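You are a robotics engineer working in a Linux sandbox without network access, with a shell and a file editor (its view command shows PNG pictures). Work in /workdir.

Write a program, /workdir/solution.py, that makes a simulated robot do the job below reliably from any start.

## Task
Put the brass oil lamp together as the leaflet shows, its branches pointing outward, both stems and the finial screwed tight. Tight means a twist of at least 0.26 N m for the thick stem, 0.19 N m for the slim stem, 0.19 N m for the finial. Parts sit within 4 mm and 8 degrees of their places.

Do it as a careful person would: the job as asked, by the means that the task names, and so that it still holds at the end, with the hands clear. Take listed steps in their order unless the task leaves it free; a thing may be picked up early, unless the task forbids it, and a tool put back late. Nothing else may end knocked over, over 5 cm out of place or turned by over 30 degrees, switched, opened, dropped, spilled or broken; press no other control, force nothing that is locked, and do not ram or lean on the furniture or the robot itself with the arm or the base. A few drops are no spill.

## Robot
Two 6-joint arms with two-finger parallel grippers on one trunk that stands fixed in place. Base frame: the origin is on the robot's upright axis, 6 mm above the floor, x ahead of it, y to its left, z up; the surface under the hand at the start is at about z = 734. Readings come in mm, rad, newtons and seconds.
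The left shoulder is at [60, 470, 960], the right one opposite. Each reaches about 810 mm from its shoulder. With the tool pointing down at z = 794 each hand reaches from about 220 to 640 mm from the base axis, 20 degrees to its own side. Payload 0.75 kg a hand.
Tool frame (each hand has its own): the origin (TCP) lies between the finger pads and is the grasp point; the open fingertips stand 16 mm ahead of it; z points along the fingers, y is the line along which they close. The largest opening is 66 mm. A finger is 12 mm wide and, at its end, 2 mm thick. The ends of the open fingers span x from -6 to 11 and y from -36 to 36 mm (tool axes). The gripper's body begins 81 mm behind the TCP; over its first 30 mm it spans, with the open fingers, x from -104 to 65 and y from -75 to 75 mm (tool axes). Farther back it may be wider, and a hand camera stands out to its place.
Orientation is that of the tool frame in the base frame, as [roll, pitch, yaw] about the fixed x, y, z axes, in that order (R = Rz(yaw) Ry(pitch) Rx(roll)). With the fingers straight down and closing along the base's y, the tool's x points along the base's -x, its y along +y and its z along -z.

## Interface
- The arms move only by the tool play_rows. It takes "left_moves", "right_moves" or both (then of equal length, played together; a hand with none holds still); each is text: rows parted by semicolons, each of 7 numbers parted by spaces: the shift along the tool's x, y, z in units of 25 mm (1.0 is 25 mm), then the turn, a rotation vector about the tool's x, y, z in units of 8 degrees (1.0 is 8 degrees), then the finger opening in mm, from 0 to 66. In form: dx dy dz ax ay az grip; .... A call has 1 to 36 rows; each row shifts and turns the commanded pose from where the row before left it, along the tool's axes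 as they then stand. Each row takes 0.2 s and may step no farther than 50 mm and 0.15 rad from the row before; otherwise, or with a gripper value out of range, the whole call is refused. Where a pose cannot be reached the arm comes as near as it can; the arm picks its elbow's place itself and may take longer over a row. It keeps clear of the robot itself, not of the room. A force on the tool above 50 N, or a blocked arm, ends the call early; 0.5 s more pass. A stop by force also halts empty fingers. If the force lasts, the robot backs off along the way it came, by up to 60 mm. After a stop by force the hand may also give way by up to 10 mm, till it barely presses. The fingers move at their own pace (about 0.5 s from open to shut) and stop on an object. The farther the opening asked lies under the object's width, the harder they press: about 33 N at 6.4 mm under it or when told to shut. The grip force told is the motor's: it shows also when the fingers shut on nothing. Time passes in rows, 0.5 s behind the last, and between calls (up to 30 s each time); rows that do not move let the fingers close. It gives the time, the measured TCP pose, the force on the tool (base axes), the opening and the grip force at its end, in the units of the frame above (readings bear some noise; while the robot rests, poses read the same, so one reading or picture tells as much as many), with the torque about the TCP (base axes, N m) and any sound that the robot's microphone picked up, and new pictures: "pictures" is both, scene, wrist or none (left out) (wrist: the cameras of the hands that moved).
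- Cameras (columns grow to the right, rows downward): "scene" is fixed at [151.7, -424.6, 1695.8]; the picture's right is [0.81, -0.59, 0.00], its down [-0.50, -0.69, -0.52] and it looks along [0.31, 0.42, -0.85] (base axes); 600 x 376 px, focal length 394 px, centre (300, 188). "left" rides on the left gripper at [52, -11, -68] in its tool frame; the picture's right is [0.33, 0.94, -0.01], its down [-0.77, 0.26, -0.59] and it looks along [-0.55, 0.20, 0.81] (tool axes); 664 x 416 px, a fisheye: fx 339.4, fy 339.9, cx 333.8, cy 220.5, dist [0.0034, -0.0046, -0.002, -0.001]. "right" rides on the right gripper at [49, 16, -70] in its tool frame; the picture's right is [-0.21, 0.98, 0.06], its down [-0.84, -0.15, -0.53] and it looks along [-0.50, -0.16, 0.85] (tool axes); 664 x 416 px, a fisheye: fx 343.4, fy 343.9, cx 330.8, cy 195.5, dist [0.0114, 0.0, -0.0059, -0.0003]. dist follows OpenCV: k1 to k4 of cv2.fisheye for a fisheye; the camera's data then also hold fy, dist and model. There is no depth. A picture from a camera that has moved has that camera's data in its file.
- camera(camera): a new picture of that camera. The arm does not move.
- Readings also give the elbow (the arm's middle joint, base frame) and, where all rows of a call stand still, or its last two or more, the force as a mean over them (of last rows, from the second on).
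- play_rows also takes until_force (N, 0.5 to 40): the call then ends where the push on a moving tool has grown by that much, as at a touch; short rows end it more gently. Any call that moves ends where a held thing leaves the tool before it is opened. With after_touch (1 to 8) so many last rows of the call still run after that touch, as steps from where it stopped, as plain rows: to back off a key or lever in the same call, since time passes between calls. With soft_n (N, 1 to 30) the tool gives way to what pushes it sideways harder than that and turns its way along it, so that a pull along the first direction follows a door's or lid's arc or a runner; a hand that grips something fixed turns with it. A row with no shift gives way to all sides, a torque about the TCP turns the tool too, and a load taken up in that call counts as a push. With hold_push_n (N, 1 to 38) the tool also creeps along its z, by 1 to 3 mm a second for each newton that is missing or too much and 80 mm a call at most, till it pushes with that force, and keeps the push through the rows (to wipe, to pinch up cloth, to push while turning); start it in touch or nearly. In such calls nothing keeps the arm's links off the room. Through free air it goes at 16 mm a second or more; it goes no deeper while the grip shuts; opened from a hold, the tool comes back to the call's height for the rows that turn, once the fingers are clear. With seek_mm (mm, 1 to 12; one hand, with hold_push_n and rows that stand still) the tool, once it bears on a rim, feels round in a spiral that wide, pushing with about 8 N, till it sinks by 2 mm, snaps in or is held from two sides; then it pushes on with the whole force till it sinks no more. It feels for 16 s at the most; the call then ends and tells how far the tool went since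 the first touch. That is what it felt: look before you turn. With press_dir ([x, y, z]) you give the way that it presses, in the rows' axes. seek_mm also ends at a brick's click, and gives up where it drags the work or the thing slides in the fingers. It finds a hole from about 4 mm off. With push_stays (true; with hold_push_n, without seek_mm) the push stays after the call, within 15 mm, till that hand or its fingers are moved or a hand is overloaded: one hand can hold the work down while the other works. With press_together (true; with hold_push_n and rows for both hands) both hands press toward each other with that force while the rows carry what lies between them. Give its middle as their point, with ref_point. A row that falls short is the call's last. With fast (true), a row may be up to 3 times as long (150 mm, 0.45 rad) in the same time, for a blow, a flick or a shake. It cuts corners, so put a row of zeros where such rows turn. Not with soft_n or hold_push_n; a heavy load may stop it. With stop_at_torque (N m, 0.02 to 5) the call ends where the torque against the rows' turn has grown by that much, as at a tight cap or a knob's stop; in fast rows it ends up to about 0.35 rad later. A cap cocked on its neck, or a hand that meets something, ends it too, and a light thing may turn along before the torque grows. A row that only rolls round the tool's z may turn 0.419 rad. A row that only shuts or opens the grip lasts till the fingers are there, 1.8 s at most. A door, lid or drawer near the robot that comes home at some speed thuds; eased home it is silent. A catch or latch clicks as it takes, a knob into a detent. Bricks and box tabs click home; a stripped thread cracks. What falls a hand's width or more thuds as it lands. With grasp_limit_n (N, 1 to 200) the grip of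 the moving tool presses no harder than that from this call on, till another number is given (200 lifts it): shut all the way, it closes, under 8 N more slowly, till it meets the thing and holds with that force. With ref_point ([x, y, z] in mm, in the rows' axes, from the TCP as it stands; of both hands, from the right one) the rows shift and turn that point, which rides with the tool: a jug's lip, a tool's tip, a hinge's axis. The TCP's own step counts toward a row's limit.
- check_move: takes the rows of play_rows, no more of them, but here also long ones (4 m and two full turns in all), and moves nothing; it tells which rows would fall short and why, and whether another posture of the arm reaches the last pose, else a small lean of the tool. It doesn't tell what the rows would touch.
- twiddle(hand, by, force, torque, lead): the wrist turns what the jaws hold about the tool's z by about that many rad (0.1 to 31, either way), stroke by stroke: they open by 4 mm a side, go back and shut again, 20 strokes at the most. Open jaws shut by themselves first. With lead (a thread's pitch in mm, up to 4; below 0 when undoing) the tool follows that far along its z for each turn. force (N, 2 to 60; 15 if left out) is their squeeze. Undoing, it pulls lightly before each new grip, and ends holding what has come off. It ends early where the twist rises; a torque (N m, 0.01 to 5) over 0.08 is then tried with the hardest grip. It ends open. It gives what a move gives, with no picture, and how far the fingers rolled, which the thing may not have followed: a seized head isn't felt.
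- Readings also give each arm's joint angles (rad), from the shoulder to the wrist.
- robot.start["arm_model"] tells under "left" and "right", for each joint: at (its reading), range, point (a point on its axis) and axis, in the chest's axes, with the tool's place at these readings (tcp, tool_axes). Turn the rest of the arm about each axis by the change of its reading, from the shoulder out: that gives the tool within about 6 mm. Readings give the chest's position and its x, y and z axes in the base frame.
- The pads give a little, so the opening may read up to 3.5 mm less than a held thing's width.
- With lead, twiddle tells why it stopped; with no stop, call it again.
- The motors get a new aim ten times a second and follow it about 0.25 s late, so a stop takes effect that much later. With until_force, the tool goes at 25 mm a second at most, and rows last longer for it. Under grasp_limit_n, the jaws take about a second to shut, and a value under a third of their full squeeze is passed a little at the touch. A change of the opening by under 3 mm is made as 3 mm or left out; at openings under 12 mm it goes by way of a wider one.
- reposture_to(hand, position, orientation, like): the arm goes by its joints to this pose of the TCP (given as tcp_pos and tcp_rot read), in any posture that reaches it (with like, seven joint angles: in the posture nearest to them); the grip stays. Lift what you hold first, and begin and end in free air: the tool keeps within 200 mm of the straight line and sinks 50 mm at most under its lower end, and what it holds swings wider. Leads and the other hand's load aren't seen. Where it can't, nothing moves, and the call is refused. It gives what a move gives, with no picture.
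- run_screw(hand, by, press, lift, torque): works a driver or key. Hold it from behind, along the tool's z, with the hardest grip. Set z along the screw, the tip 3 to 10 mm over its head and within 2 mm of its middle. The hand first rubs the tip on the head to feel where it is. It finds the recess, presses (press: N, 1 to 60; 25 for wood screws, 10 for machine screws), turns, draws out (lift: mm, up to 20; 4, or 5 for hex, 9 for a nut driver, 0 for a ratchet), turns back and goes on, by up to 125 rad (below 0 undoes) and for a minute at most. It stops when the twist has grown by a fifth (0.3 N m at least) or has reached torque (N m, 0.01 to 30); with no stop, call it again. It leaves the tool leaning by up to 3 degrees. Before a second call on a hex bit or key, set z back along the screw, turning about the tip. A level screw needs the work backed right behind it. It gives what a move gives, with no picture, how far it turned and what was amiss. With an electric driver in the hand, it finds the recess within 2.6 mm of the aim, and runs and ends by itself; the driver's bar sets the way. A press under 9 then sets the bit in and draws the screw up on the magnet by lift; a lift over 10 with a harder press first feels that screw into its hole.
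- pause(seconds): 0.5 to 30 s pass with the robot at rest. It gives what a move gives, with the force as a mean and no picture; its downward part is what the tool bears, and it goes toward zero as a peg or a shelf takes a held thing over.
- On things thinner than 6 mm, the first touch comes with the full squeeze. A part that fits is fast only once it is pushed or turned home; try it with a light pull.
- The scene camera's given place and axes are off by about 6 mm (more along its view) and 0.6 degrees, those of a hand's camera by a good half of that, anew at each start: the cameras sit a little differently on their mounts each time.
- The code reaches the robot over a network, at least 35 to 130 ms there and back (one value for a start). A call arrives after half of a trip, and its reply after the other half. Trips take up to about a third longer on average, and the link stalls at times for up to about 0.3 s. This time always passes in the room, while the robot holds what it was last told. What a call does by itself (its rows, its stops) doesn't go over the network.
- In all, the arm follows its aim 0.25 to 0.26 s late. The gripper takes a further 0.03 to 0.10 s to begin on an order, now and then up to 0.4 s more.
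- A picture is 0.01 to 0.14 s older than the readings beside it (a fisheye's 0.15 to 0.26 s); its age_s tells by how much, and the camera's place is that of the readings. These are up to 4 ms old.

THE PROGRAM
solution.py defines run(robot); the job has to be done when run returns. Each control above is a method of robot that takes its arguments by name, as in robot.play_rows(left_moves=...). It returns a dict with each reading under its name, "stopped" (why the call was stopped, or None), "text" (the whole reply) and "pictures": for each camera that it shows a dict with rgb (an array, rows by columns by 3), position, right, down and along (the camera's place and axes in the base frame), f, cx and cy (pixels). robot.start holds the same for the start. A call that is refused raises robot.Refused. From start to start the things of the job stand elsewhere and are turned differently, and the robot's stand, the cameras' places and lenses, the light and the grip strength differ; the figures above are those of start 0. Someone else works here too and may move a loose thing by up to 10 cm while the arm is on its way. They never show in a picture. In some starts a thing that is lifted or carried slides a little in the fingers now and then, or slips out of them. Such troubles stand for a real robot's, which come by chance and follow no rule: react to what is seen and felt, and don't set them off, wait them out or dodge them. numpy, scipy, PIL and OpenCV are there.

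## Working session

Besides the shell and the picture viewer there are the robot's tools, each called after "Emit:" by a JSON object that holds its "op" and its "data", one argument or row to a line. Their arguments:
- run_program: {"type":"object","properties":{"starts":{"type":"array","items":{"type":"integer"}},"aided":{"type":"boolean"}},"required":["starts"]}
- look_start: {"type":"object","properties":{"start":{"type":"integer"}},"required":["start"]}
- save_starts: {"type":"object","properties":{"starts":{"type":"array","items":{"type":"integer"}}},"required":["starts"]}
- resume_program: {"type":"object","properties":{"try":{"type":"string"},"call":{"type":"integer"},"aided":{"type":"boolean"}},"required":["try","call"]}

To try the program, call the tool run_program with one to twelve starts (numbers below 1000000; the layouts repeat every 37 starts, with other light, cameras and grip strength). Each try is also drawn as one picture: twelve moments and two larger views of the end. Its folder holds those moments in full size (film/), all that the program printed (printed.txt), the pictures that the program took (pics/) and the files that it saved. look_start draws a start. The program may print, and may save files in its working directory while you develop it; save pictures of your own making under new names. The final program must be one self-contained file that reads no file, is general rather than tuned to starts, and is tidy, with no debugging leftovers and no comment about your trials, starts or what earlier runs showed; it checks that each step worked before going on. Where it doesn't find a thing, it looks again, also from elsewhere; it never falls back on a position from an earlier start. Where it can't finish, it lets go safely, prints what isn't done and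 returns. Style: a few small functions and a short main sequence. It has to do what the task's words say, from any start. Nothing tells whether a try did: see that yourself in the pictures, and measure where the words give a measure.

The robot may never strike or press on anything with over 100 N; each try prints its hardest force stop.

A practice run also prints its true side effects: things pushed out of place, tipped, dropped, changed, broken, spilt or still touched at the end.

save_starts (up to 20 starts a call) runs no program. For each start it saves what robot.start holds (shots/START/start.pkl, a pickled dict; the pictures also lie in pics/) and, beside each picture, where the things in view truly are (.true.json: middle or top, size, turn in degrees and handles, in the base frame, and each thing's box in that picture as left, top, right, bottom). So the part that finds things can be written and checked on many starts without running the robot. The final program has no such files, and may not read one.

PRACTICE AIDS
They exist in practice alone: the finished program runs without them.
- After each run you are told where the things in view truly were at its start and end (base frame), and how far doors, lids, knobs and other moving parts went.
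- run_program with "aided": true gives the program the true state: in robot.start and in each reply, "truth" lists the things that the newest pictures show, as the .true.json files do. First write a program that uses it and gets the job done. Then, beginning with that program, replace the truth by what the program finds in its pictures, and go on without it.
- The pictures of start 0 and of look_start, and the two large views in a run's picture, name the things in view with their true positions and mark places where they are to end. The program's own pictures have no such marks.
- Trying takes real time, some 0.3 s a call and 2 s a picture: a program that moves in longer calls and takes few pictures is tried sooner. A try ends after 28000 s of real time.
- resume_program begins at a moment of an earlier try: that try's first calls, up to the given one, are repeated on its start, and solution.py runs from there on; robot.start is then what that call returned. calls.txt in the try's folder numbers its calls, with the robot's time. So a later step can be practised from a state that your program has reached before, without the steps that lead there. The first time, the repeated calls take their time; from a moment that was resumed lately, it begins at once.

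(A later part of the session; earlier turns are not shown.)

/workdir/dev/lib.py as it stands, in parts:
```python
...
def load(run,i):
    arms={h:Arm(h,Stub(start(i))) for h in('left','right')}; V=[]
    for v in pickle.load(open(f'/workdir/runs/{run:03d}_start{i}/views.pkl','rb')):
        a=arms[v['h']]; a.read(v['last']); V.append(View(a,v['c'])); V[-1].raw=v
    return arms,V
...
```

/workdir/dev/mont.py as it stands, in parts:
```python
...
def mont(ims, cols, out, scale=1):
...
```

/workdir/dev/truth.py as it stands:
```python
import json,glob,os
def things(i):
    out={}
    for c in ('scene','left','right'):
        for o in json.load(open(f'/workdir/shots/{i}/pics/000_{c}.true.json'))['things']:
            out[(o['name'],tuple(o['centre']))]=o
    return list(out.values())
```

```bash
cd /workdir && cat src/b_arm.py src/c_shapes.py
```

```text
# ---------------------------------------------------------------- the arms

JOINT_AXES = (2, 1, 1, 2, 1, 2)
LINKS = ((0, 0, 0), (0, 0, 0), (59.55, 0, 300), (0, 0, 200), (0, 0, 100), (0, 0, 199.7))
JOINT_LOW = np.array([-1.75, -1.0, 0.36, -2.3, 0.2, -2.95])
JOINT_HIGH = np.array([1.75, 1.19, 2.7, 2.3, 2.14, 2.95])
PLAY = np.array([3.5, 10, 6, 2, 2, 5]) * 1e-3
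SOFTNESS = 1e-3 / np.array([100, 265, 227, 70, 70, 10])
SAG = np.array([0, 2.7, 2.1, 8, 8, 30]) * 1e-6
LINK_WEIGHTS = ((1, (20, 0, 200), 7.8), (2, (0, 0, 120), 3.9), (3, (0, 0, 50), 3.9),
                (4, (0, 0, 50), 2.0), (5, (-10, 0, -100), 5.9))


class Kinematics:
    """One arm's links, with the errors of its joint readings, base and camera mount."""

    def __init__(self, name):
        self.name = name
        side = -1 if name == 'left' else 1
        self.signs = np.array([side, 1, 1, side, 1, side])
        self.shoulder = np.array([60, -470 * side, 960.0])
        self.set_errors(np.zeros(18))

    def set_errors(self, errors):
        self.errors = errors
        self.base = shift(self.shoulder) @ from_twist(errors[12:])

    def frames(self, q, true=True):
        T = self.base if true else shift(self.shoulder)
        q = (q + self.errors[:6] * true) * self.signs
        out = []
        for k in range(6):
            step = turn(JOINT_AXES[k], q[..., k])
            step[..., :3, 3] = LINKS[k]
            T = T @ step
            out.append(T)
        return out

    def forward(self, q, true=True):
        return self.frames(q, true)[-1]

    def inverse(self, T, true=True):
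        """Joint readings for tool poses; NaN beyond the reach."""
        T = inv(self.base if true else shift(self.shoulder)) @ T
        wrist = T[..., :3, 3] - LINKS[5][2] * T[..., :3, 2]
        upper, lower, crook = np.hypot(59.55, 300), 300, np.arctan2(59.55, 300)
        with np.errstate(invalid='ignore'):
            bend = np.arccos((norm(wrist) ** 2 - upper ** 2 - lower ** 2) / (2 * upper * lower))
        yaw = np.arctan2(wrist[..., 1], wrist[..., 0])
        lift = np.arccos(wrist[..., 2] / norm(wrist)) - crook
        lift = lift - np.arctan2(lower * np.sin(bend), upper + lower * np.cos(bend))
        M = turn(1, -lift - bend - crook) @ turn(2, -yaw) @ T
        twist, pitch = np.arctan2(M[..., 1, 2], M[..., 0, 2]), np.arccos(np.clip(M[..., 2, 2], -1, 1))
        M = turn(1, -pitch) @ turn(2, -twist) @ M
        q = np.stack([yaw, lift, bend + crook, twist, pitch, np.arctan2(M[..., 1, 0], M[..., 0, 0])], -1)
        return q * self.signs - self.errors[:6] * true

    def jacobian(self, q, link=5, point=(0, 0, 0)):
        """Shift and turn of a point on a link for each joint's turn: (..., joint, 6)."""
        frames = self.frames(q)
        at = apply(frames[link], point)
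        rows = []
        for k, T in enumerate(frames):
            axis = T[..., :3, JOINT_AXES[k]] * self.signs[k] * (k <= link)
            rows.append(np.concatenate([np.cross(axis, at - T[..., :3, 3]), axis], -1))
        return np.stack(rows, -2)


def in_range(q):
    return ((q > JOINT_LOW) & (q < JOINT_HIGH)).all(-1)


class Arm(Kinematics):
    """Drives one soft arm, aiming ahead of its sag, its load and its joints' friction."""

    def __init__(self, name, robot):
        super().__init__(name)
        self.robot = robot
        self.read(robot.start)
        picture = robot.start['pictures'][name]
        self.lens, self.told_mount = Lens(picture), inv(self.told) @ camera_pose(picture)
        self.grip, self.load = 66 if self.squeeze < 3 else 0, 0.0
        self.lean = np.zeros(6)
        self.relax()

    def read(self, reply):
        get = lambda key: reply[f'{self.name}_{key}']
        self.told = pose(Rotation.from_euler('xyz', get('tcp_rot')).as_matrix(), get('tcp_pos'))
        coarse, fine = np.delete(get('joint angles'), 2), self.inverse(self.told, False)
        self.q = fine if np.abs(fine - coarse).max() < 0.01 else coarse
        self.width, self.squeeze = get('gripper_width'), get('gripper_force')
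        self.torque = np.array(get('wrist_torque'))
        return reply

    @property
    def tool(self):
        return self.forward(self.q)

    @property
    def mount(self):
        return self.told_mount @ from_twist(self.errors[6:12])

    def lead(self, q, push=0.0):
        """How far the joints' aim has to lie from q for the arm to stay there and push down."""
        weight = sum(w * self.jacobian(q, link, at)[..., 2] for link, at, w in LINK_WEIGHTS)
        return SAG * weight + SOFTNESS * self.jacobian(q)[..., 2] * (self.load - push)

    def relax(self):
        """In free air the readings show where the aim is."""
        self.goal = self.q
        self.aim = self.q + self.lead(self.q) + PLAY * self.lean

    def play(self, aims, **options):
        poses = self.forward(np.vstack([self.aim, aims]), False)
        steps = to_twist(inv(poses[:-1]) @ poses[1:]) / np.repeat([25, np.radians(8)], 3)
        rows = [' '.join(f'{v:.5f}' for v in (*step, self.grip)) for step in steps]
        self.aim = aims[-1]
        for first in range(0, len(rows), 36):
            moves = {self.name + '_moves': ';'.join(rows[first:first + 36])}
            reply = self.read(self.robot.play_rows(**moves, **options))
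            if reply['stopped']:
                self.goal = self.aim = self.q
                return reply['stopped']

    def follow(self, path, push=0.0, free=True, rest=1, **options):
        path = np.array(path)
        aims = path + self.lead(path, np.reshape(push, (-1, 1)))
        for aim, q in zip(aims, path):
            self.lean = np.clip(self.lean + (q - self.goal) / 0.0015, -1, 1)
            self.goal = q
            aim += PLAY * self.lean
        stopped = self.play(np.vstack([aims] + [aims[-1]] * rest), **options)
        if free and not stopped:
            self.relax()
        return stopped

    def go(self, *waypoints):
        path, last = [], self.goal
        for q in waypoints:
            probe = self.forward(np.linspace(last, q, 13))
            steps = to_twist(inv(probe[:-1]) @ probe[1:])
            count = 12 * max(norm(steps[:, :3]).max() / 35, norm(steps[:, 3:]).max() / 0.115)
            path.extend(np.linspace(last, q, int(count) + 2)[1:])
            last = q
        return self.follow(path, rest=2)

    def slide(self, T, step=15, **options):
        path = self.inverse(between(self.forward(self.goal), T, step))
        if np.isnan(path).any():
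            raise Trouble('out of reach')
        return self.follow(path, **options)

    def jaws(self, width, **options):
        self.grip = width
        return self.play(np.array([self.aim] * 2), **options)

    def creep(self, T, point=(0, 0, 0), step=2.5):
        """Goes on to T in short steps; the wrist keeps a point of the tool on its line."""
        start, target = apply(self.tool, point), apply(T, point)
        way = -Z if abs(unit(target - start)[2]) > 0.93 else T[:3, 2]
        count = max(1, int(round((target - start) @ way / step)))
        for left in range(count, 0, -1):
            miss = target - apply(self.tool, point)
            due = target - apply(self.forward(self.goal), point)
            goal = self.inverse(shift(way * (due @ way) / left) @ self.forward(self.goal))
            if np.isnan(goal).any():
                raise Trouble('out of reach')
            across = np.eye(3) - np.outer(way, way)
            levers = across @ self.jacobian(self.q, point=point)[3:5, :3].T
            goal[3:5] += 0.8 * np.linalg.lstsq(levers, across @ miss, rcond=None)[0]
            self.lean[np.abs(goal - self.goal) < 2e-4] = 0
            stopped = self.follow([goal], free=False, rest=0)
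            if stopped:
                return stopped
# ---------------------------------------------------------------- the parts' shapes

CELL = 0.25


def sample(image, columns, rows):
    """Bilinear values of an image at pixel places of any array shape."""
    shape, count = np.shape(columns), np.size(columns)
    maps = np.zeros((2, (count // 512 + 1) * 512), np.float32)
    maps[0, :count], maps[1, :count] = np.ravel(columns), np.ravel(rows)
    values = cv2.remap(image, *maps.reshape(2, -1, 512), cv2.INTER_LINEAR, borderMode=cv2.BORDER_REPLICATE)
    return values.reshape(-1, *image.shape[2:])[:count].reshape(shape + image.shape[2:])


def outline_distance(corners):
    """The signed distance to a plane polygon, as a function of two coordinates."""
    corners = np.array(corners, float)
    low, high = corners.min(0) - 12, corners.max(0) + 12
    u, v = np.meshgrid(*(np.arange(a, b + CELL, CELL) for a, b in zip(low, high)))
    table, inside = np.full(u.shape, np.inf), np.zeros(u.shape, bool)
    for (a, b), (c, d) in zip(corners, np.roll(corners, 1, 0) - corners):
        t = np.clip(((u - a) * c + (v - b) * d) / (c * c + d * d + 1e-9), 0, 1)
        table = np.minimum(table, np.hypot(u - a - t * c, v - b - t * d))
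        inside ^= ((v > b + 1e-4) != (v > b + d + 1e-4)) & ((u - a) < (v - b) * c / (d + 1e-12))
    table = np.where(inside, -table, table).astype(np.float32)

    def distance(u, v):
        cu, cv = np.clip(u, float(low[0]), float(high[0])), np.clip(v, float(low[1]), float(high[1]))
        beyond = np.sqrt((u - cu) ** 2 + (v - cv) ** 2)
        return sample(table, (cu - float(low[0])) / CELL, (cv - float(low[1])) / CELL) + 0.9 * beyond
    return distance


def lathe(*profile):
    """A solid turned about z, from its (height, radius) profile."""
    flat = outline_distance([(r, z) for z, r in profile] + [(-r, z) for z, r in profile[::-1]])
    return lambda x, y, z: flat(np.sqrt(x * x + y * y), z)


def slab(outline, across, half):
    """The signed distance to a plate with the given distance to its outline."""
    face = np.abs(across) - half
    outside = np.sqrt(np.maximum(outline, 0) ** 2 + np.maximum(face, 0) ** 2)
    return outside + np.minimum(np.maximum(outline, face), 0)


SOCKET_RADIUS, PIN_REACH = 20.5, 72.0
BRANCH_LINE = np.array([(3, 5.5), (9.5, 13.5), (18.5, 16.5), (28, 12.5), (35, 3), (41.5, -6),
                        (51, -11.2), (60.5, -10), (68.5, -3), (71.7, 7)])
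BRANCH_NORMALS = unit(np.gradient(BRANCH_LINE, axis=0))[:, ::-1] * [-1, 1]


def branch_solid():
    arm = outline_distance(np.vstack([BRANCH_LINE + 4.25 * BRANCH_NORMALS, (BRANCH_LINE - 4.25 * BRANCH_NORMALS)[::-1]]))
    tenon = outline_distance([(4, 1), (4, -20), (2.7, -22), (-2.7, -22), (-4, -20), (-4, 1)])
    pin = lathe((7, 7.7), (10.5, 7.7), (10.5, 2.7), (17.5, 2.7), (19, 1.5))
    return lambda x, y, z: np.minimum.reduce([
        slab(arm(x, z), y, 3.5), slab(tenon(x, z), y, 4), pin(x - PIN_REACH, y, z),
        slab(slab(np.abs(x) - 6.5, y, 6.5), z - 4.5, 4.5)])


def hub_solid():
    middle = lathe((0, 13), (23, 13))

    def solid(x, y, z):
        along, across = np.maximum(np.abs(x), np.abs(y)), np.minimum(np.abs(x), np.abs(y))
        return np.minimum(middle(x, y, z), slab(slab(along - 28.2, across, 7.6), z - 11.5, 11.5))
    return solid


def spouted_solid():
    bowl = lathe((0, 22), (15, 37), (15, 13), (18, 13))

    def solid(x, y, z):
        stretch = 1 + 0.17 * np.maximum(np.cos(5 * np.arctan2(y, x)), 0) ** 3
        return bowl(x / stretch, y / stretch, z)
    return solid


class Shape:
    """A part's solid at its nominal size, with its turns about z that leave it the same."""

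    def __init__(self, solid, symmetry):
        self.solid, self.symmetry = solid, symmetry
        points = grid(np.arange(-68, 84, 2.0), np.arange(-68, 69, 2.0), np.arange(-23, 100, 2.0))
        depth = self.distance(points)
        self.body = points[depth < 0]
        self.skin = points[np.abs(depth) < 1]
        self.skin = self.skin - self.distance(self.skin)[:, None] * self.gradient(self.skin)
        self.skin = self.skin[np.random.default_rng(0).permutation(len(self.skin))]
        self.middle = (self.skin.min(0) + self.skin.max(0)) / 2
        self.middle[:2] *= symmetry == 1
        self.radius = norm(self.skin - self.middle).max()

    def distance(self, points):
        return self.solid(*np.moveaxis(points.astype(np.float32), -1, 0))

    def gradient(self, points):
        around = self.distance(points[..., None, :] + 0.4 * np.vstack([np.eye(3), -np.eye(3)]))
        return unit(around[..., :3] - around[..., 3:])

    def graze(self, eyes, rays):
        """How near each ray comes to the solid (below 0: how deep), and where."""
        at = np.sum((self.middle - eyes) * rays, -1)
        for steps in np.arange(-self.radius, self.radius + 3, 3), np.arange(-2, 2.1, 0.4):
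            points = eyes[..., None, :] + (at[:, None] + steps)[..., None] * rays[:, None]
            gaps = self.distance(points)
            at = at + steps[gaps.argmin(1)]
        return gaps.min(1), eyes + at[:, None] * rays


ROUND = 24
SHAPES = {
    'foot': Shape(lathe((0, 65), (5, 65), (6, 61), (10, 60), (27, 20), (32, 15), (33, 20), (35, 20), (35, 3.7),
                        (59, 3.7), (61, 2)), ROUND),
    'drip dish': Shape(lathe((0, 42), (12, 55.5), (14, 55.5), (14, 13), (18, 13)), ROUND),
    'thick stem': Shape(lathe((0, 13.5), (4, 13.5), (14.5, 10), (21, 17.7), (38, 17.7), (47, 7.5), (51, 7.5), (55, 15),
                              (58, 15), (58, 3.6), (85, 3.8), (87, 2)), ROUND),
    'hub': Shape(hub_solid(), 4),
    'slim stem': Shape(lathe((0, 12.5), (3, 12.5), (12, 9), (23, 7.3), (26, 9), (29, 7), (38, 7), (42, 12.7), (58, 12.7),
                             (62, 6.5), (66, 6.5), (70.5, 12.5), (73, 12.5), (73, 3.6), (95, 3.8), (97, 2)), ROUND),
    'branch': Shape(branch_solid(), 1),
    'cup': Shape(lathe((0, 10), (2, 10), (7, 6), (10, 6), (19, 21), (30, 21)), ROUND),
    'spouted dish': Shape(spouted_solid(), 5),
    'finial': Shape(lathe((0, 12.7), (18, 12.7), (21, 6), (28.5, 9), (36, 4.5), (40, 5.5), (43, 3), (54, 1.2)), ROUND),
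}

# The hand as balls (x, y, z, radius) in the tool frame; a finger's y counts from its pad.
FINGER = np.array([(x, inner + r, z, r) for z, inner, r, xs in (
    (15, 0, 1, (-2, 2.5, 7)), (12, 0, 1.8, (-3, 2.5, 8)), (8, 0, 2.7, (-3, 2.5, 8)), (3, 0, 3.8, (-3.5, 2.5, 8.5)),
    (-4, 0, 5.3, (-4.5, 2.5, 9)), (-12, 0.5, 7, (-5.5, 9.5)), (-22, 1, 9, (-7, 11)), (-34, 2, 11, (-10, 13)),
    (-46, 2, 13, (-13, 15)), (-63, 5, 13, (-9, 9))) for x in xs])
FINGER_SECTIONS = (((-3, 8), (0, 2), 16), ((-25, 27), (2, 27), -44), ((-25, 27), (3, 27), -56), ((-19, 19), (6, 27), -75))
PALM = np.array([(0, y, -88, 21) for y in range(-60, 61, 20)] + [
    (-12, 0, -112, 30), (-84, 0, -116, 30), (-52, 0, -122, 20), (0, 0, -155, 42), (0, 0, -200, 42)])


def finger_balls(width):
    one = FINGER + [0, width / 2, 0, 0]
    return np.vstack([one, one * [1, -1, 1, 1]])


def move_balls(T, balls):
    centres = apply(T, balls[:, :3])
    return np.concatenate([centres, np.broadcast_to(balls[:, 3:], centres.shape[:-1] + (1,))], -1)
```

```bash
cd /workdir && cat src/d_view.py dev/lib.py dev/exp.py dev/mk.sh tmp/m_survey.py
```

```text
# ---------------------------------------------------------------- pictures


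def camera_pose(picture):
    return frame(picture['position'], picture['along'], picture['down'])


class Lens:
    """A hand camera's fisheye, and the colours that it gives to the table and the boards."""

    def __init__(self, picture):
        self.focal = np.array([picture['f'], picture['fy']])
        self.centre = np.array([picture['cx'], picture['cy']]) - 0.5
        self.distortion = np.r_[picture['dist'][::-1], 1]
        self.size = np.array(picture['rgb'].shape[1::-1])
        self.table_limit = self.brass_limit = None

    def project(self, points):
        off = np.hypot(points[..., 0], points[..., 1]) + 1e-9
        angle = np.minimum(np.arctan2(off, points[..., 2]), 1.5)
        bent = angle * np.polyval(self.distortion, angle ** 2)
        return points[..., :2] * (bent / off)[..., None] * self.focal + self.centre

    def rays(self, pixels):
        flat = (pixels - self.centre) / self.focal
        angle = bent = norm(flat)[..., None]
        for _ in range(4):
            angle = bent / np.polyval(self.distortion, angle ** 2)
        return np.concatenate([unit(flat) * np.sin(angle), np.cos(angle)], -1)

    def shade(self, mask, balls, rim):
        """Clears a mask where balls, given in the camera's frame, stand in the way."""
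        radii = self.focal[0] * 1.15 * np.arcsin(np.minimum(balls[:, 3] / norm(balls[:, :3]), 1)) + rim
        for (u, v), radius in zip(self.project(balls[:, :3]), radii):
            cv2.circle(mask, (int(u), int(v)), int(radius), 0, -1)

    def opening(self, mount, width):
        """The mask of what the camera sees past its own fingers."""
        mask = np.zeros(self.size[::-1], np.uint8)
        cv2.circle(mask, tuple(self.centre.astype(int).tolist()), int(self.focal[0] * 0.98), 1, -1)
        for side in -1, 1:
            corners = np.array([(x, side * (width / 2 + y), z) for xs, ys, z in FINGER_SECTIONS for x in xs for y in ys])
            for a, b in zip(corners.reshape(-1, 4, 3), corners.reshape(-1, 4, 3)[1:]):
                rings = self.project(apply(inv(mount), np.linspace(a, b, 7))).astype(np.int32)
                for k in range(6):
                    cv2.fillConvexPoly(mask, cv2.convexHull(rings[k:k + 2].reshape(-1, 2)), 0)
        return cv2.erode(mask, np.ones((11, 11), np.uint8), borderValue=0)

    def learn_colours(self, views):
        seen = []
        for view in views:
            pixels = view.project(grid(np.arange(340, 680, 6), np.arange(-540, 540, 6), [740]))
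            seen.append(np.stack([at(image, pixels) for image in (view.red, view.yellow)], 1)[at(view.open, pixels) > 0])
        seen = np.vstack(seen)
        seen = seen[seen[:, 1] < 0.36]
        wooden = seen[:, 0] > np.percentile(seen[:, 0], [10, 90]).mean()
        table, wood = np.median(seen[~wooden], 0), np.median(seen[wooden], 0)
        self.table_limit = 0.72 * table[0] + 0.28 * wood[0]
        self.wood_limit = 0.25 * table[0] + 0.75 * wood[0]
        self.brass_limit = max(table[1], wood[1]) + 0.14


def at(image, pixels):
    return sample(image, pixels[..., 0], pixels[..., 1])


class View:
    """A hand camera's picture with the arm's state when it was taken."""

    def __init__(self, arm, picture):
        self.arm, self.lens, self.q = arm, arm.lens, arm.q
        self.mount = inv(arm.told) @ camera_pose(picture)
        self.nudge = np.zeros(6)
        self.place()
        self.rgb = cv2.GaussianBlur(picture['rgb'], (0, 0), 0.8)
        r, g, b = cv2.split(self.rgb.astype(np.float32))
        self.red, self.yellow = (r - g) / (r + g + 8), (g - b) / (g + b + 8)
        self.open = self.lens.opening(self.mount @ from_twist(arm.errors[6:12]), arm.width)

    def place(self):
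        self.pose = self.arm.forward(self.q) @ self.mount @ from_twist(self.arm.errors[6:12] + self.nudge)
        self.eye = self.pose[:3, 3]

    def project(self, points):
        return self.lens.project(apply(inv(self.pose), points))

    def rays(self, pixels):
        return self.lens.rays(pixels) @ self.pose[:3, :3].T

    def classify(self):
        """Marks each pixel as brass (1), something else (-1) or hidden (0), and finds the brass's outline."""
        r, g, b = cv2.split(self.rgb.astype(np.float32))
        glare = (r > 245) & (g > 235)
        brass = (self.yellow > self.lens.brass_limit) | glare
        brass = cv2.medianBlur(brass.astype(np.uint8), 3)
        self.marks = (self.open * np.where(brass, 1, -1.0 * (r + g > 50))).astype(np.float32)
        self.table = self.open * (self.red < self.lens.table_limit) * (1 - brass) * (g > 40)
        pixels, normals = self.outline(brass, np.where(glare, 100, g - b - (self.lens.brass_limit - 0.14) * (g + b)))
        sure = at(self.marks, pixels + 3 * normals) < -0.5
        self.edge = self.lens.rays(pixels[sure])
        self.edge_normals = unit(self.lens.rays((pixels + normals)[sure]) - self.edge)

    def outline(self, mask, feature):
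        """Points where a feature drops at the rim of a mask, and the outward directions there."""
        rims = [c[:, 0] for c in cv2.findContours(mask, cv2.RETR_LIST, cv2.CHAIN_APPROX_NONE)[0] if len(c) > 24]
        pixels = np.vstack(rims + [np.zeros((0, 2))])
        down, right = np.gradient(cv2.GaussianBlur(mask.astype(np.float32), (0, 0), 2))
        normals = -unit(np.stack([at(right, pixels), at(down, pixels)], 1))
        steps = np.arange(-3, 3.6, 0.5)
        profile = at(feature.astype(np.float32), pixels[:, None] + steps[:, None] * normals[:, None])
        drop = profile[:, :-2] - profile[:, 2:]
        drop = np.maximum(drop - 0.5 * drop.max(1, keepdims=True), 0)
        pixels = pixels + (drop @ steps[1:-1] / (drop.sum(1) + 1e-9))[:, None] * normals
        seen = at(self.open, pixels) > 0
        return pixels[seen], normals[seen]
import glob,pickle,sys,time,json
sys.path.insert(0,'/workdir/dev')
for _f in sorted(glob.glob('/workdir/src/*.py')): exec(compile(open(_f).read(),_f,'exec'))
from mont import mont
from truth import things
np.set_printoptions(precision=2, suppress=True, linewidth=170)
def start(i): return pickle.load(open(f'/workdir/shots/{i}/start.pkl','rb'))
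class Stub:
    def __init__(s,st): s.start=st
def load(run,i):
    arms={h:Arm(h,Stub(start(i))) for h in('left','right')}; V=[]
    for v in pickle.load(open(f'/workdir/runs/{run:03d}_start{i}/views.pkl','rb')):
        a=arms[v['h']]; a.read(v['last']); V.append(View(a,v['c'])); V[-1].raw=v
    return arms,V
def overlay(v):
    im=v.rgb[...,::-1].copy(); im[v.open==0]=im[v.open==0]//2+np.uint8([60,0,30]); im[(v.marks==0)&(v.open>0)]=(120,0,0)
    for u in v.lens.project(v.edge).round().astype(int): im[u[1],u[0]]=(255,255,0)
    return im
import pickle
np.set_printoptions(precision=2, suppress=True, linewidth=170)
class Spy:
    def __init__(s, robot): s.r=robot; s.start=s.last=robot.start; s.Refused=robot.Refused; s.truth=robot.start.get('truth',[]); s.views=[]; s.say=False
    def __getattr__(s, name):
        def call(**k):
            r=getattr(s.r,name)(**k)
            if 'left_tcp_pos' in r: s.last=r
            if r['stopped']: print('STOP',r['stopped'])
            if s.say or name=='twiddle' or 'sound' in r['text']: print('  >>',name,' | '.join(l for l in r['text'].split('\n') if not l.startswith(('left_','right_','chest','left joints','right joints','clock'))))
            if r.get('pictures'): s.truth=r.get('truth')
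            return r
        return call
def camT(c):
    u,_,vt=np.linalg.svd(np.array([c['right'],c['down'],c['along']]).T); return pose(u@vt,c['position'])
MOUNT={'left':from_twist(np.r_[53.12,-11.84,-68.75,np.radians([-31.62,-21.46,68.36])]),'right':from_twist(np.r_[48.98,14.94,-72.6,np.radians([-19.65,-30.57,98.03])])}
def pic(a):
    r=spy.camera(camera=a.name); c=r['pictures'][a.name]
    spy.views.append(dict(h=a.name,c=c,T=a.tool@inv(a.told)@camT(c)@from_twist(a.errors[6:12]),tools={g.name:g.tool for g in (L,R)},q={g.name:g.q for g in (L,R)},truth=r.get('truth'),last={k:v for k,v in spy.last.items() if k!='pictures'}))
def thing(name,near=None):
    S=[o for o in spy.truth if name in o['name']]
    return min(S,key=lambda o:np.linalg.norm(np.array(o['centre'][:2])-near)) if near is not None else S[0] if S else None
def show(*names):
    for o in spy.truth:
        if any(n in o['name'] for n in names): print('   ',o['name'],o['centre'],o['yaw'],o['tilt'],o['foot_top_z'])
def state(a,tag=''):
    r=spy.last; h=a.name; print(tag,h[0],a.tool[:3,3],'z',a.tool[:3,2],'q5 %.3f'%a.q[5],'F',r[h+'_contact_force'],'M',r[h+'_wrist_torque'],'w',a.width,a.squeeze,'t',r['clock'])
def up(T,d): return shift([0,0,d])@T
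def goto(a,T):
    q=a.inverse(T); assert in_range(q),q; return a.go(q)
def look(a,at,d,dist):
    Ts=frame(np.array(at)-dist*unit(d),d,[.3,1,.1])@turn(2,circle(32))@inv(MOUNT[a.name]@from_twist(a.errors[6:12])); q=a.inverse(Ts)
    low=apply(Ts,[[0,36,16],[0,-36,16],[65,75,-81],[65,-75,-81],[-104,30,-81],[-104,-30,-81],[0,0,-260]])[...,2].min(-1)
    c=np.where(in_range(q)&(low>790),np.abs(q-a.q).sum(-1),99)
    if c.min()==99: print('no view'); return
    a.go(q[c.argmin()]); pic(a)
def run(robot):
    global spy,L,R
    spy=Spy(robot); L,R=Arm('left',spy),Arm('right',spy)
    for a in (L,R): a.set_errors(np.array(CAL[a.name])); a.relax()
    try: main()
    finally: pickle.dump(spy.views,open('views.pkl','wb'))
def creep(a,T,point=(0,0,0),**k):
    f=a.follow; es=[]
    def g(*x,**y): r=f(*x,**y); es.append(apply(a.tool,point)-apply(T,point)); return r
    a.follow=g; a.creep(T,point,**k); del a.follow
    print('  creep',' '.join('%.1f,%.1f,%.1f'%tuple(e) for e in es))
def reach(a,T,d=18):
    goto(a,up(T@shift([0,0,-50]),50)); a.slide(T@shift([0,0,-50])); a.slide(T@shift([0,0,-d]),8); creep(a,T,step=4)
def roll(a,by,step=.4,rest=0,**k):
    n=int(np.ceil(abs(by)/step)); d=np.zeros(6); d[5]=by*a.signs[5]/n
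    return a.play(np.array([a.aim+d*min(i+1,n) for i in range(n+rest)]),**k)
def look(a,at,d,dist,low_=790):
    Ts=frame(np.array(at)-dist*unit(d),d,[.3,1,.1])@turn(2,circle(32))@turn(0,-.3)@inv(MOUNT[a.name]@from_twist(a.errors[6:12])); q=a.inverse(Ts)
    low=apply(Ts,[[0,36,16],[0,-36,16],[65,75,-81],[65,-75,-81],[-104,30,-81],[-104,-30,-81],[0,0,-260]])[...,2].min(-1)
    c=np.where(in_range(q)&(low>low_),np.abs(q-a.q).sum(-1),99)
    if c.min()==99: print('no view',at,d); return
    a.go(q[c.argmin()]); pic(a)
cat > tmp/main.py; cat src/a_math.py src/b_arm.py dev/cal_s0.py dev/exp.py tmp/main.py > solution.py

SURVEY=[[0.4, -0.1, 2.2, 0.1, 1.1, 0.0], [0.6, -0.3, 2.3, -0.3, 0.9, 0.8], [0.9, 0.8, 0.7, 0.2, 1.7, 1.0], [1.0, 0.9, 0.7, -0.5, 1.2, 2.7], [-0.4, 0.6, 1.2, 0.7, 1.3, 2.4], [-0.1, 0.8, 0.9, 0.7, 1.8, 1.7], [0.1, 0.7, 1.1, 0.9, 1.8, 0.3], [-0.5, 0.6, 1.1, 0.2, 1.7, -2.7], [0.3, 0.8, 1.0, -0.7, 1.8, -1.9], [0.6, 0.8, 0.9, -0.9, 1.6, -2.7], [0.8, 0.6, 1.0, -0.4, 1.1, -2.5], [0.5, 0.5, 1.4, 0.0, 0.7, -2.2], [0.4, 0.0, 2.1, 0.3, 0.9, -1.5], [-0.1, -0.1, 2.2, -0.5, 0.6, -1.5]]
CAL={h:[0]*18 for h in CAL}
def main():
    P=np.array([0,0,1.7,0,1.4,0])
    for a in (L,R): a.go(P)
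    for a in (L,R):
        for q in SURVEY: a.go(np.array(q)); pic(a)
        a.go(P)
```

```bash
cd /workdir && cat dev/cal2.py dev/mont.py dev/truth.py dev/cal_s0.py; ls runs/020_start0 runs/020_start0/pics | head -30; cat shots/0/pics/*scene*.true.json | head -60
```

```text
from cal0 import *
V,A0,W1=pickle.load(open('tmp/V2.pkl','rb'))
src=open('dev/cal1.py').read(); exec(src[src.index('Z=734'):src.index('def camera')])
for v in V:
    v['uv']=v['uv'][~v['brass']]
    j,ok=assoc(v,W1,v['Tt']); r=(v['ray']*normals(W1,v['Tt'])[0][j]).sum(1)*340; ok&=np.abs(r)<1
    v['uv']=v['uv'][ok]; v['j']=j[ok]
    F=frames(v['h'],v['q']); ms=[(1,app(F[1],[20,0,200]),.8),(2,app(F[2],[0,0,120]),.4),(3,app(F[3],[0,0,50]),.4),(4,app(F[4],[0,0,50]),.2),(5,app(F[5],[-10,0,-100]),.6)]
    ax=[F[k][:3,1] if k in(1,2,4) else F[k][:3,2]*SIDE[v['h']] for k in range(6)]
    v['tau']=np.array([sum(np.cross(p-F[k][:3,3],[0,0,-9.8e-3*m])@ax[k] for l,p,m in ms if l>=k) for k in range(6)])
G=dict(off=[.05]*6,mount=[3]*3+[.006]*3,intr=[.02,.02,4,4],k=[.01],base=[10]*3+[.02]*3,gain=[.03]*6,sin=[.03]*12,grav=[.02]*6,back=[.01]*6,link=[3,3,3,.01,.01,.01]*5,sin2=[.01]*12)
def camera(v,a,d):
    q=v['q']+a['off']
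    if 'gain' in a: q=q+a['gain']*(v['q']-[0,.3,1.7,0,1.2,0])
    if 'sin' in a: q=q+a['sin'][:6]*np.sin(v['q'])+a['sin'][6:]*np.cos(v['q'])
    if 'sin2' in a: q=q+a['sin2'][:6]*np.sin(2*v['q'])+a['sin2'][6:]*np.cos(2*v['q'])
    if 'grav' in a: q=q+a['grav']*v['tau']
    if 'back' in a: q=q+a['back']*np.sign(v['dq'])
    if 'link' in a:
        F=frames(v['h'],q); T=F[0]
        for k in range(5): T=T@ex(a['link'][6*k:6*k+6])@inv(F[k])@F[k+1]
    else: T=fk(v['h'],q)
    T=T@ex(d)@inv(v['tool'])@v['T']@ex(a['mount'])
    if 'base' in a:
        S=pose(np.eye(3),[60,-470*SIDE[v['h']],960]); T=S@ex(a['base'])@inv(S)@T
    c=dict(v['c'])
    if 'intr' in a: c['f']*=1+a['intr'][0]; c['fy']*=1+a['intr'][1]; c['cx']+=a['intr'][2]; c['cy']+=a['intr'][3]
    if 'k' in a: c['dist']=c['dist']+[a['k'][0],0,0,0]
    return T,c
def fit(names,sd=(.01,1e-5),show=False):
    sA=np.concatenate([G[k] for k in names]); m=len(sA); cut=np.cumsum([len(G[k]) for k in names])[:-1]
    W0=np.array([439,381,np.radians(-2),498,-249,np.radians(5),620,40,np.radians(5),314,283,760,1500,13.]); W=W1.copy(); sW=np.array([.3,.3,.01,.3,.3,.01,100,100,.1,5,5,100,100,1])
    A={h:np.r_[A0[h],np.zeros(m-12)] for h in SIDE}; D=np.zeros((len(V),6))
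    for it in range(4):
        n=14+2*m+6*len(V); x=np.r_[W-W0,A['left'],A['right'],D.ravel()]; s=np.r_[sW,sA,sA,np.tile(np.repeat(sd,3),len(V))]
        H=np.diag(1/s**2); g=x/s**2; rs=[]
        for i,v in enumerate(V):
            def f(p):
                T,c=camera(v,dict(zip(names,np.split(p[14:-6],cut))),p[-6:]); return (rays(c,v['uv'])*normals(p[:14],T)[0][v['j']]).sum(1)*c['f']
            p=np.r_[W,A[v['h']],D[i]]; r=f(p)
            if it in(0,2): v['J']=np.array([(f(p+e)-r)/1e-5 for e in np.eye(len(p))*1e-5]).T
            J=v['J']; idx=np.r_[:14,np.arange(m)+14+m*(v['h']=='right'),np.arange(6)+14+2*m+6*i]
            H[np.ix_(idx,idx)]+=J.T@J*2; g[idx]+=J.T@r*2; rs+=list(r)
        dx=-np.linalg.solve(H,g); W+=dx[:14]; A['left']+=dx[14:14+m]; A['right']+=dx[14+m:14+2*m]; D+=dx[14+2*m:].reshape(-1,6)
    print(names,'rms %.3f'%np.sqrt(np.mean(np.square(rs))),W[[9,10,13]],'D',D.std(0)*[1,1,1,57,57,57])
    if show:
      sg=np.sqrt(np.diag(inv(H)))
      for hi,h in enumerate(SIDE):
        for k,a,e in zip(names,np.split(A[h],cut),np.split(sg[14+hi*m:14+hi*m+m],cut)): sc=np.where(np.array(G[k])<1,1000,1); print('   ',h,k,(a*sc).round(1),'+-',(e*sc).round(1))
    return A,D
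if __name__=='__main__':
    b=['off','mount']
    for e in ([],['intr'],['base'],['gain'],['sin'],['grav'],['back'],['intr','base'],['intr','sin'],['intr','sin','base'],['intr','sin','grav','back'],['intr','base','grav','back']): fit(b+e)
    fit(b+['intr','base','sin','grav','back'],show=True)
import sys, cv2, numpy as np
def mont(ims, cols, out, scale=1):
    h=max(i.shape[0] for i in ims); w=max(i.shape[1] for i in ims)
    rows=(len(ims)+cols-1)//cols
    M=np.zeros((rows*h,cols*w,3),np.uint8)
    for k,i in enumerate(ims):
        if i.ndim==2: i=np.dstack([i]*3)
        M[k//cols*h:k//cols*h+i.shape[0],k%cols*w:k%cols*w+i.shape[1]]=i
    if scale!=1: M=cv2.resize(M,None,fx=scale,fy=scale,interpolation=cv2.INTER_CUBIC if scale>1 else cv2.INTER_AREA)
    cv2.imwrite(out,M)
if __name__=='__main__':
    out,cols,scale=sys.argv[1],int(sys.argv[2]),float(sys.argv[3])
    mont([cv2.imread(f) for f in sys.argv[4:]],cols,out,scale)
import json,glob,os
def things(i):
    out={}
    for c in ('scene','left','right'):
        for o in json.load(open(f'/workdir/shots/{i}/pics/000_{c}.true.json'))['things']:
            out[(o['name'],tuple(o['centre']))]=o
    return list(out.values())
CAL={'left': [0.0144, 0.00414, -0.00721, -0.04851, -0.02986, 0.0214, -1.11013, 4.44235, 3.05619, 0.00614, -0.00035, -0.00059, -7.53466, -0.35453, -1.85004, 0.00154, -0.00158, -0.00235], 'right': [0.00704, 0.00029, -0.00517, -0.0335, -0.01117, 0.03032, -0.12139, 0.85122, 9.86447, 0.00052, 0.00425, 0.00264, -2.99941, 1.76844, -2.36296, -0.00316, 1e-05, 0.00113]}
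runs/020_start0:
calls.txt
film
film.png
pics
printed.txt
solution.py
views.pkl

runs/020_start0/pics:
000_left.json
000_left.png
000_right.json
000_right.png
000_scene.json
000_scene.png
005_left.json
005_left.png
007_left.json
007_left.png
010_left.json
010_left.png
012_left.json
012_left.png
015_left.json
015_left.png
017_left.json
017_left.png
020_left.json
020_left.png
{"time_s": 0.0, "things": [{"name": "lamp foot", "centre": [482.0, 23.0, 766.0], "size": [136.0, 136.0, 64.0], "yaw": -68.0, "tilt": 0, "foot_top_z": [734.0, 798.0], "box": [279, 176, 323, 218]}, {"name": "drip dish", "centre": [561.0, 451.0, 757.0], "size": [116.0, 117.0, 19.0], "yaw": 36.0, "tilt": 0, "foot_top_z": [747.0, 766.0], "box": [222, 76, 258, 101]}, {"name": "lamp hub", "centre": [417.0, 498.0, 759.0], "size": [59.0, 59.0, 24.0], "yaw": -95.0, "tilt": 0, "foot_top_z": [747.0, 771.0], "box": [184, 92, 204, 110]}, {"name": "spouted oil dish", "centre": [569.0, 333.0, 757.0], "size": [91.0, 91.0, 19.0], "yaw": -70.0, "tilt": 0, "foot_top_z": [747.0, 766.0], "box": [248, 98, 277, 120]}, {"name": "lamp branch", "centre": [359.0, -287.0, 752.0], "size": [91.0, 16.0, 47.0], "yaw": 5.0, "tilt": 79, "foot_top_z": [730.0, 775.0], "box": [316, 298, 353, 329]}, {"name": "oil cup", "centre": [357.0, -231.0, 763.0], "size": [44.0, 44.0, 31.0], "yaw": -176.0, "tilt": 0, "foot_top_z": [747.0, 779.0], "box": [310, 280, 330, 300]}, {"name": "lamp branch", "centre": [484.0, -286.0, 753.0], "size": [91.0, 16.0, 47.0], "yaw": -79.0, "tilt": 90, "foot_top_z": [743.0, 764.0], "box": [357, 262, 388, 297]}, {"name": "oil cup", "centre": [448.0, -210.0, 763.0], "size": [44.0, 44.0, 31.0], "yaw": 23.0, "tilt": 0, "foot_top_z": [747.0, 779.0], "box": [335, 252, 354, 271]}, {"name": "lamp branch", "centre": [498.0, -422.0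, 741.0], "size": [91.0, 16.0, 47.0], "yaw": 178.0, "tilt": 90, "foot_top_z": [730.0, 751.0], "box": [404, 305, 434, 341]}, {"name": "oil cup", "centre": [522.0, -144.0, 763.0], "size": [44.0, 44.0, 31.0], "yaw": 25.0, "tilt": 0, "foot_top_z": [747.0, 779.0], "box": [340, 217, 359, 235]}, {"name": "lamp branch", "centre": [584.0, -301.0, 753.0], "size": [91.0, 16.0, 47.0], "yaw": 83.0, "tilt": 90, "foot_top_z": [743.0, 764.0], "box": [397, 244, 422, 278]}, {"name": "oil cup", "centre": [587.0, -180.0, 763.0], "size": [44.0, 44.0, 31.0], "yaw": -43.0, "tilt": 0, "foot_top_z": [747.0, 779.0], "box": [368, 214, 387, 231]}, {"name": "thick stem", "centre": [298.0, 405.0, 765.0], "size": [38.0, 37.0, 91.0], "yaw": 165.0, "tilt": 90, "foot_top_z": [747.0, 784.0], "box": [167, 124, 182, 150]}, {"name": "slim stem", "centre": [439.0, 349.0, 760.0], "size": [27.0, 27.0, 102.0], "yaw": 37.0, "tilt": 90, "foot_top_z": [747.0, 774.0], "box": [206, 118, 240, 132]}, {"name": "finial", "centre": [397.0, 276.0, 758.0], "size": [27.0, 27.0, 57.0], "yaw": -60.0, "tilt": 100, "foot_top_z": [740.0, 776.0], "box": [220, 138, 233, 157]}, {"name": "stem board", "centre": [439.0, 381.0, 746.0], "size": [283.0, 314.0, 22.0], "yaw": -92.0, "tilt": 0, "foot_top_z": [734.0, 757.0], "box": [154, 89, 286, 179]}]}
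```

View /workdir/start0/pics/000_scene.png

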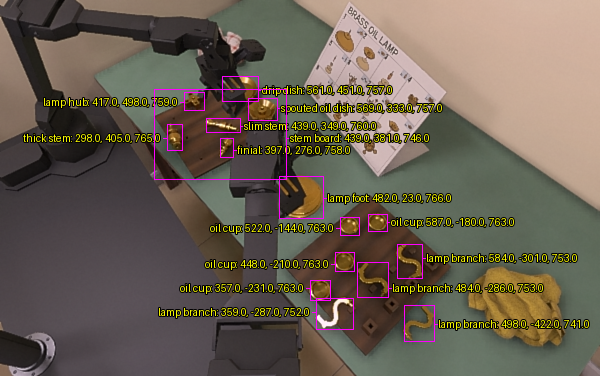

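```bash
cd /workdir && cat > tmp/a.py <<'E'
import sys; sys.path.insert(0,'dev')
from lib import *
arms,V=load(20,4)
mont([v.raw['c']['rgb'][...,::-1] for v in V[14:]],4,'tmp/m.png',0.7)
E
python3 tmp/a.py
```

```text
(no output)
```

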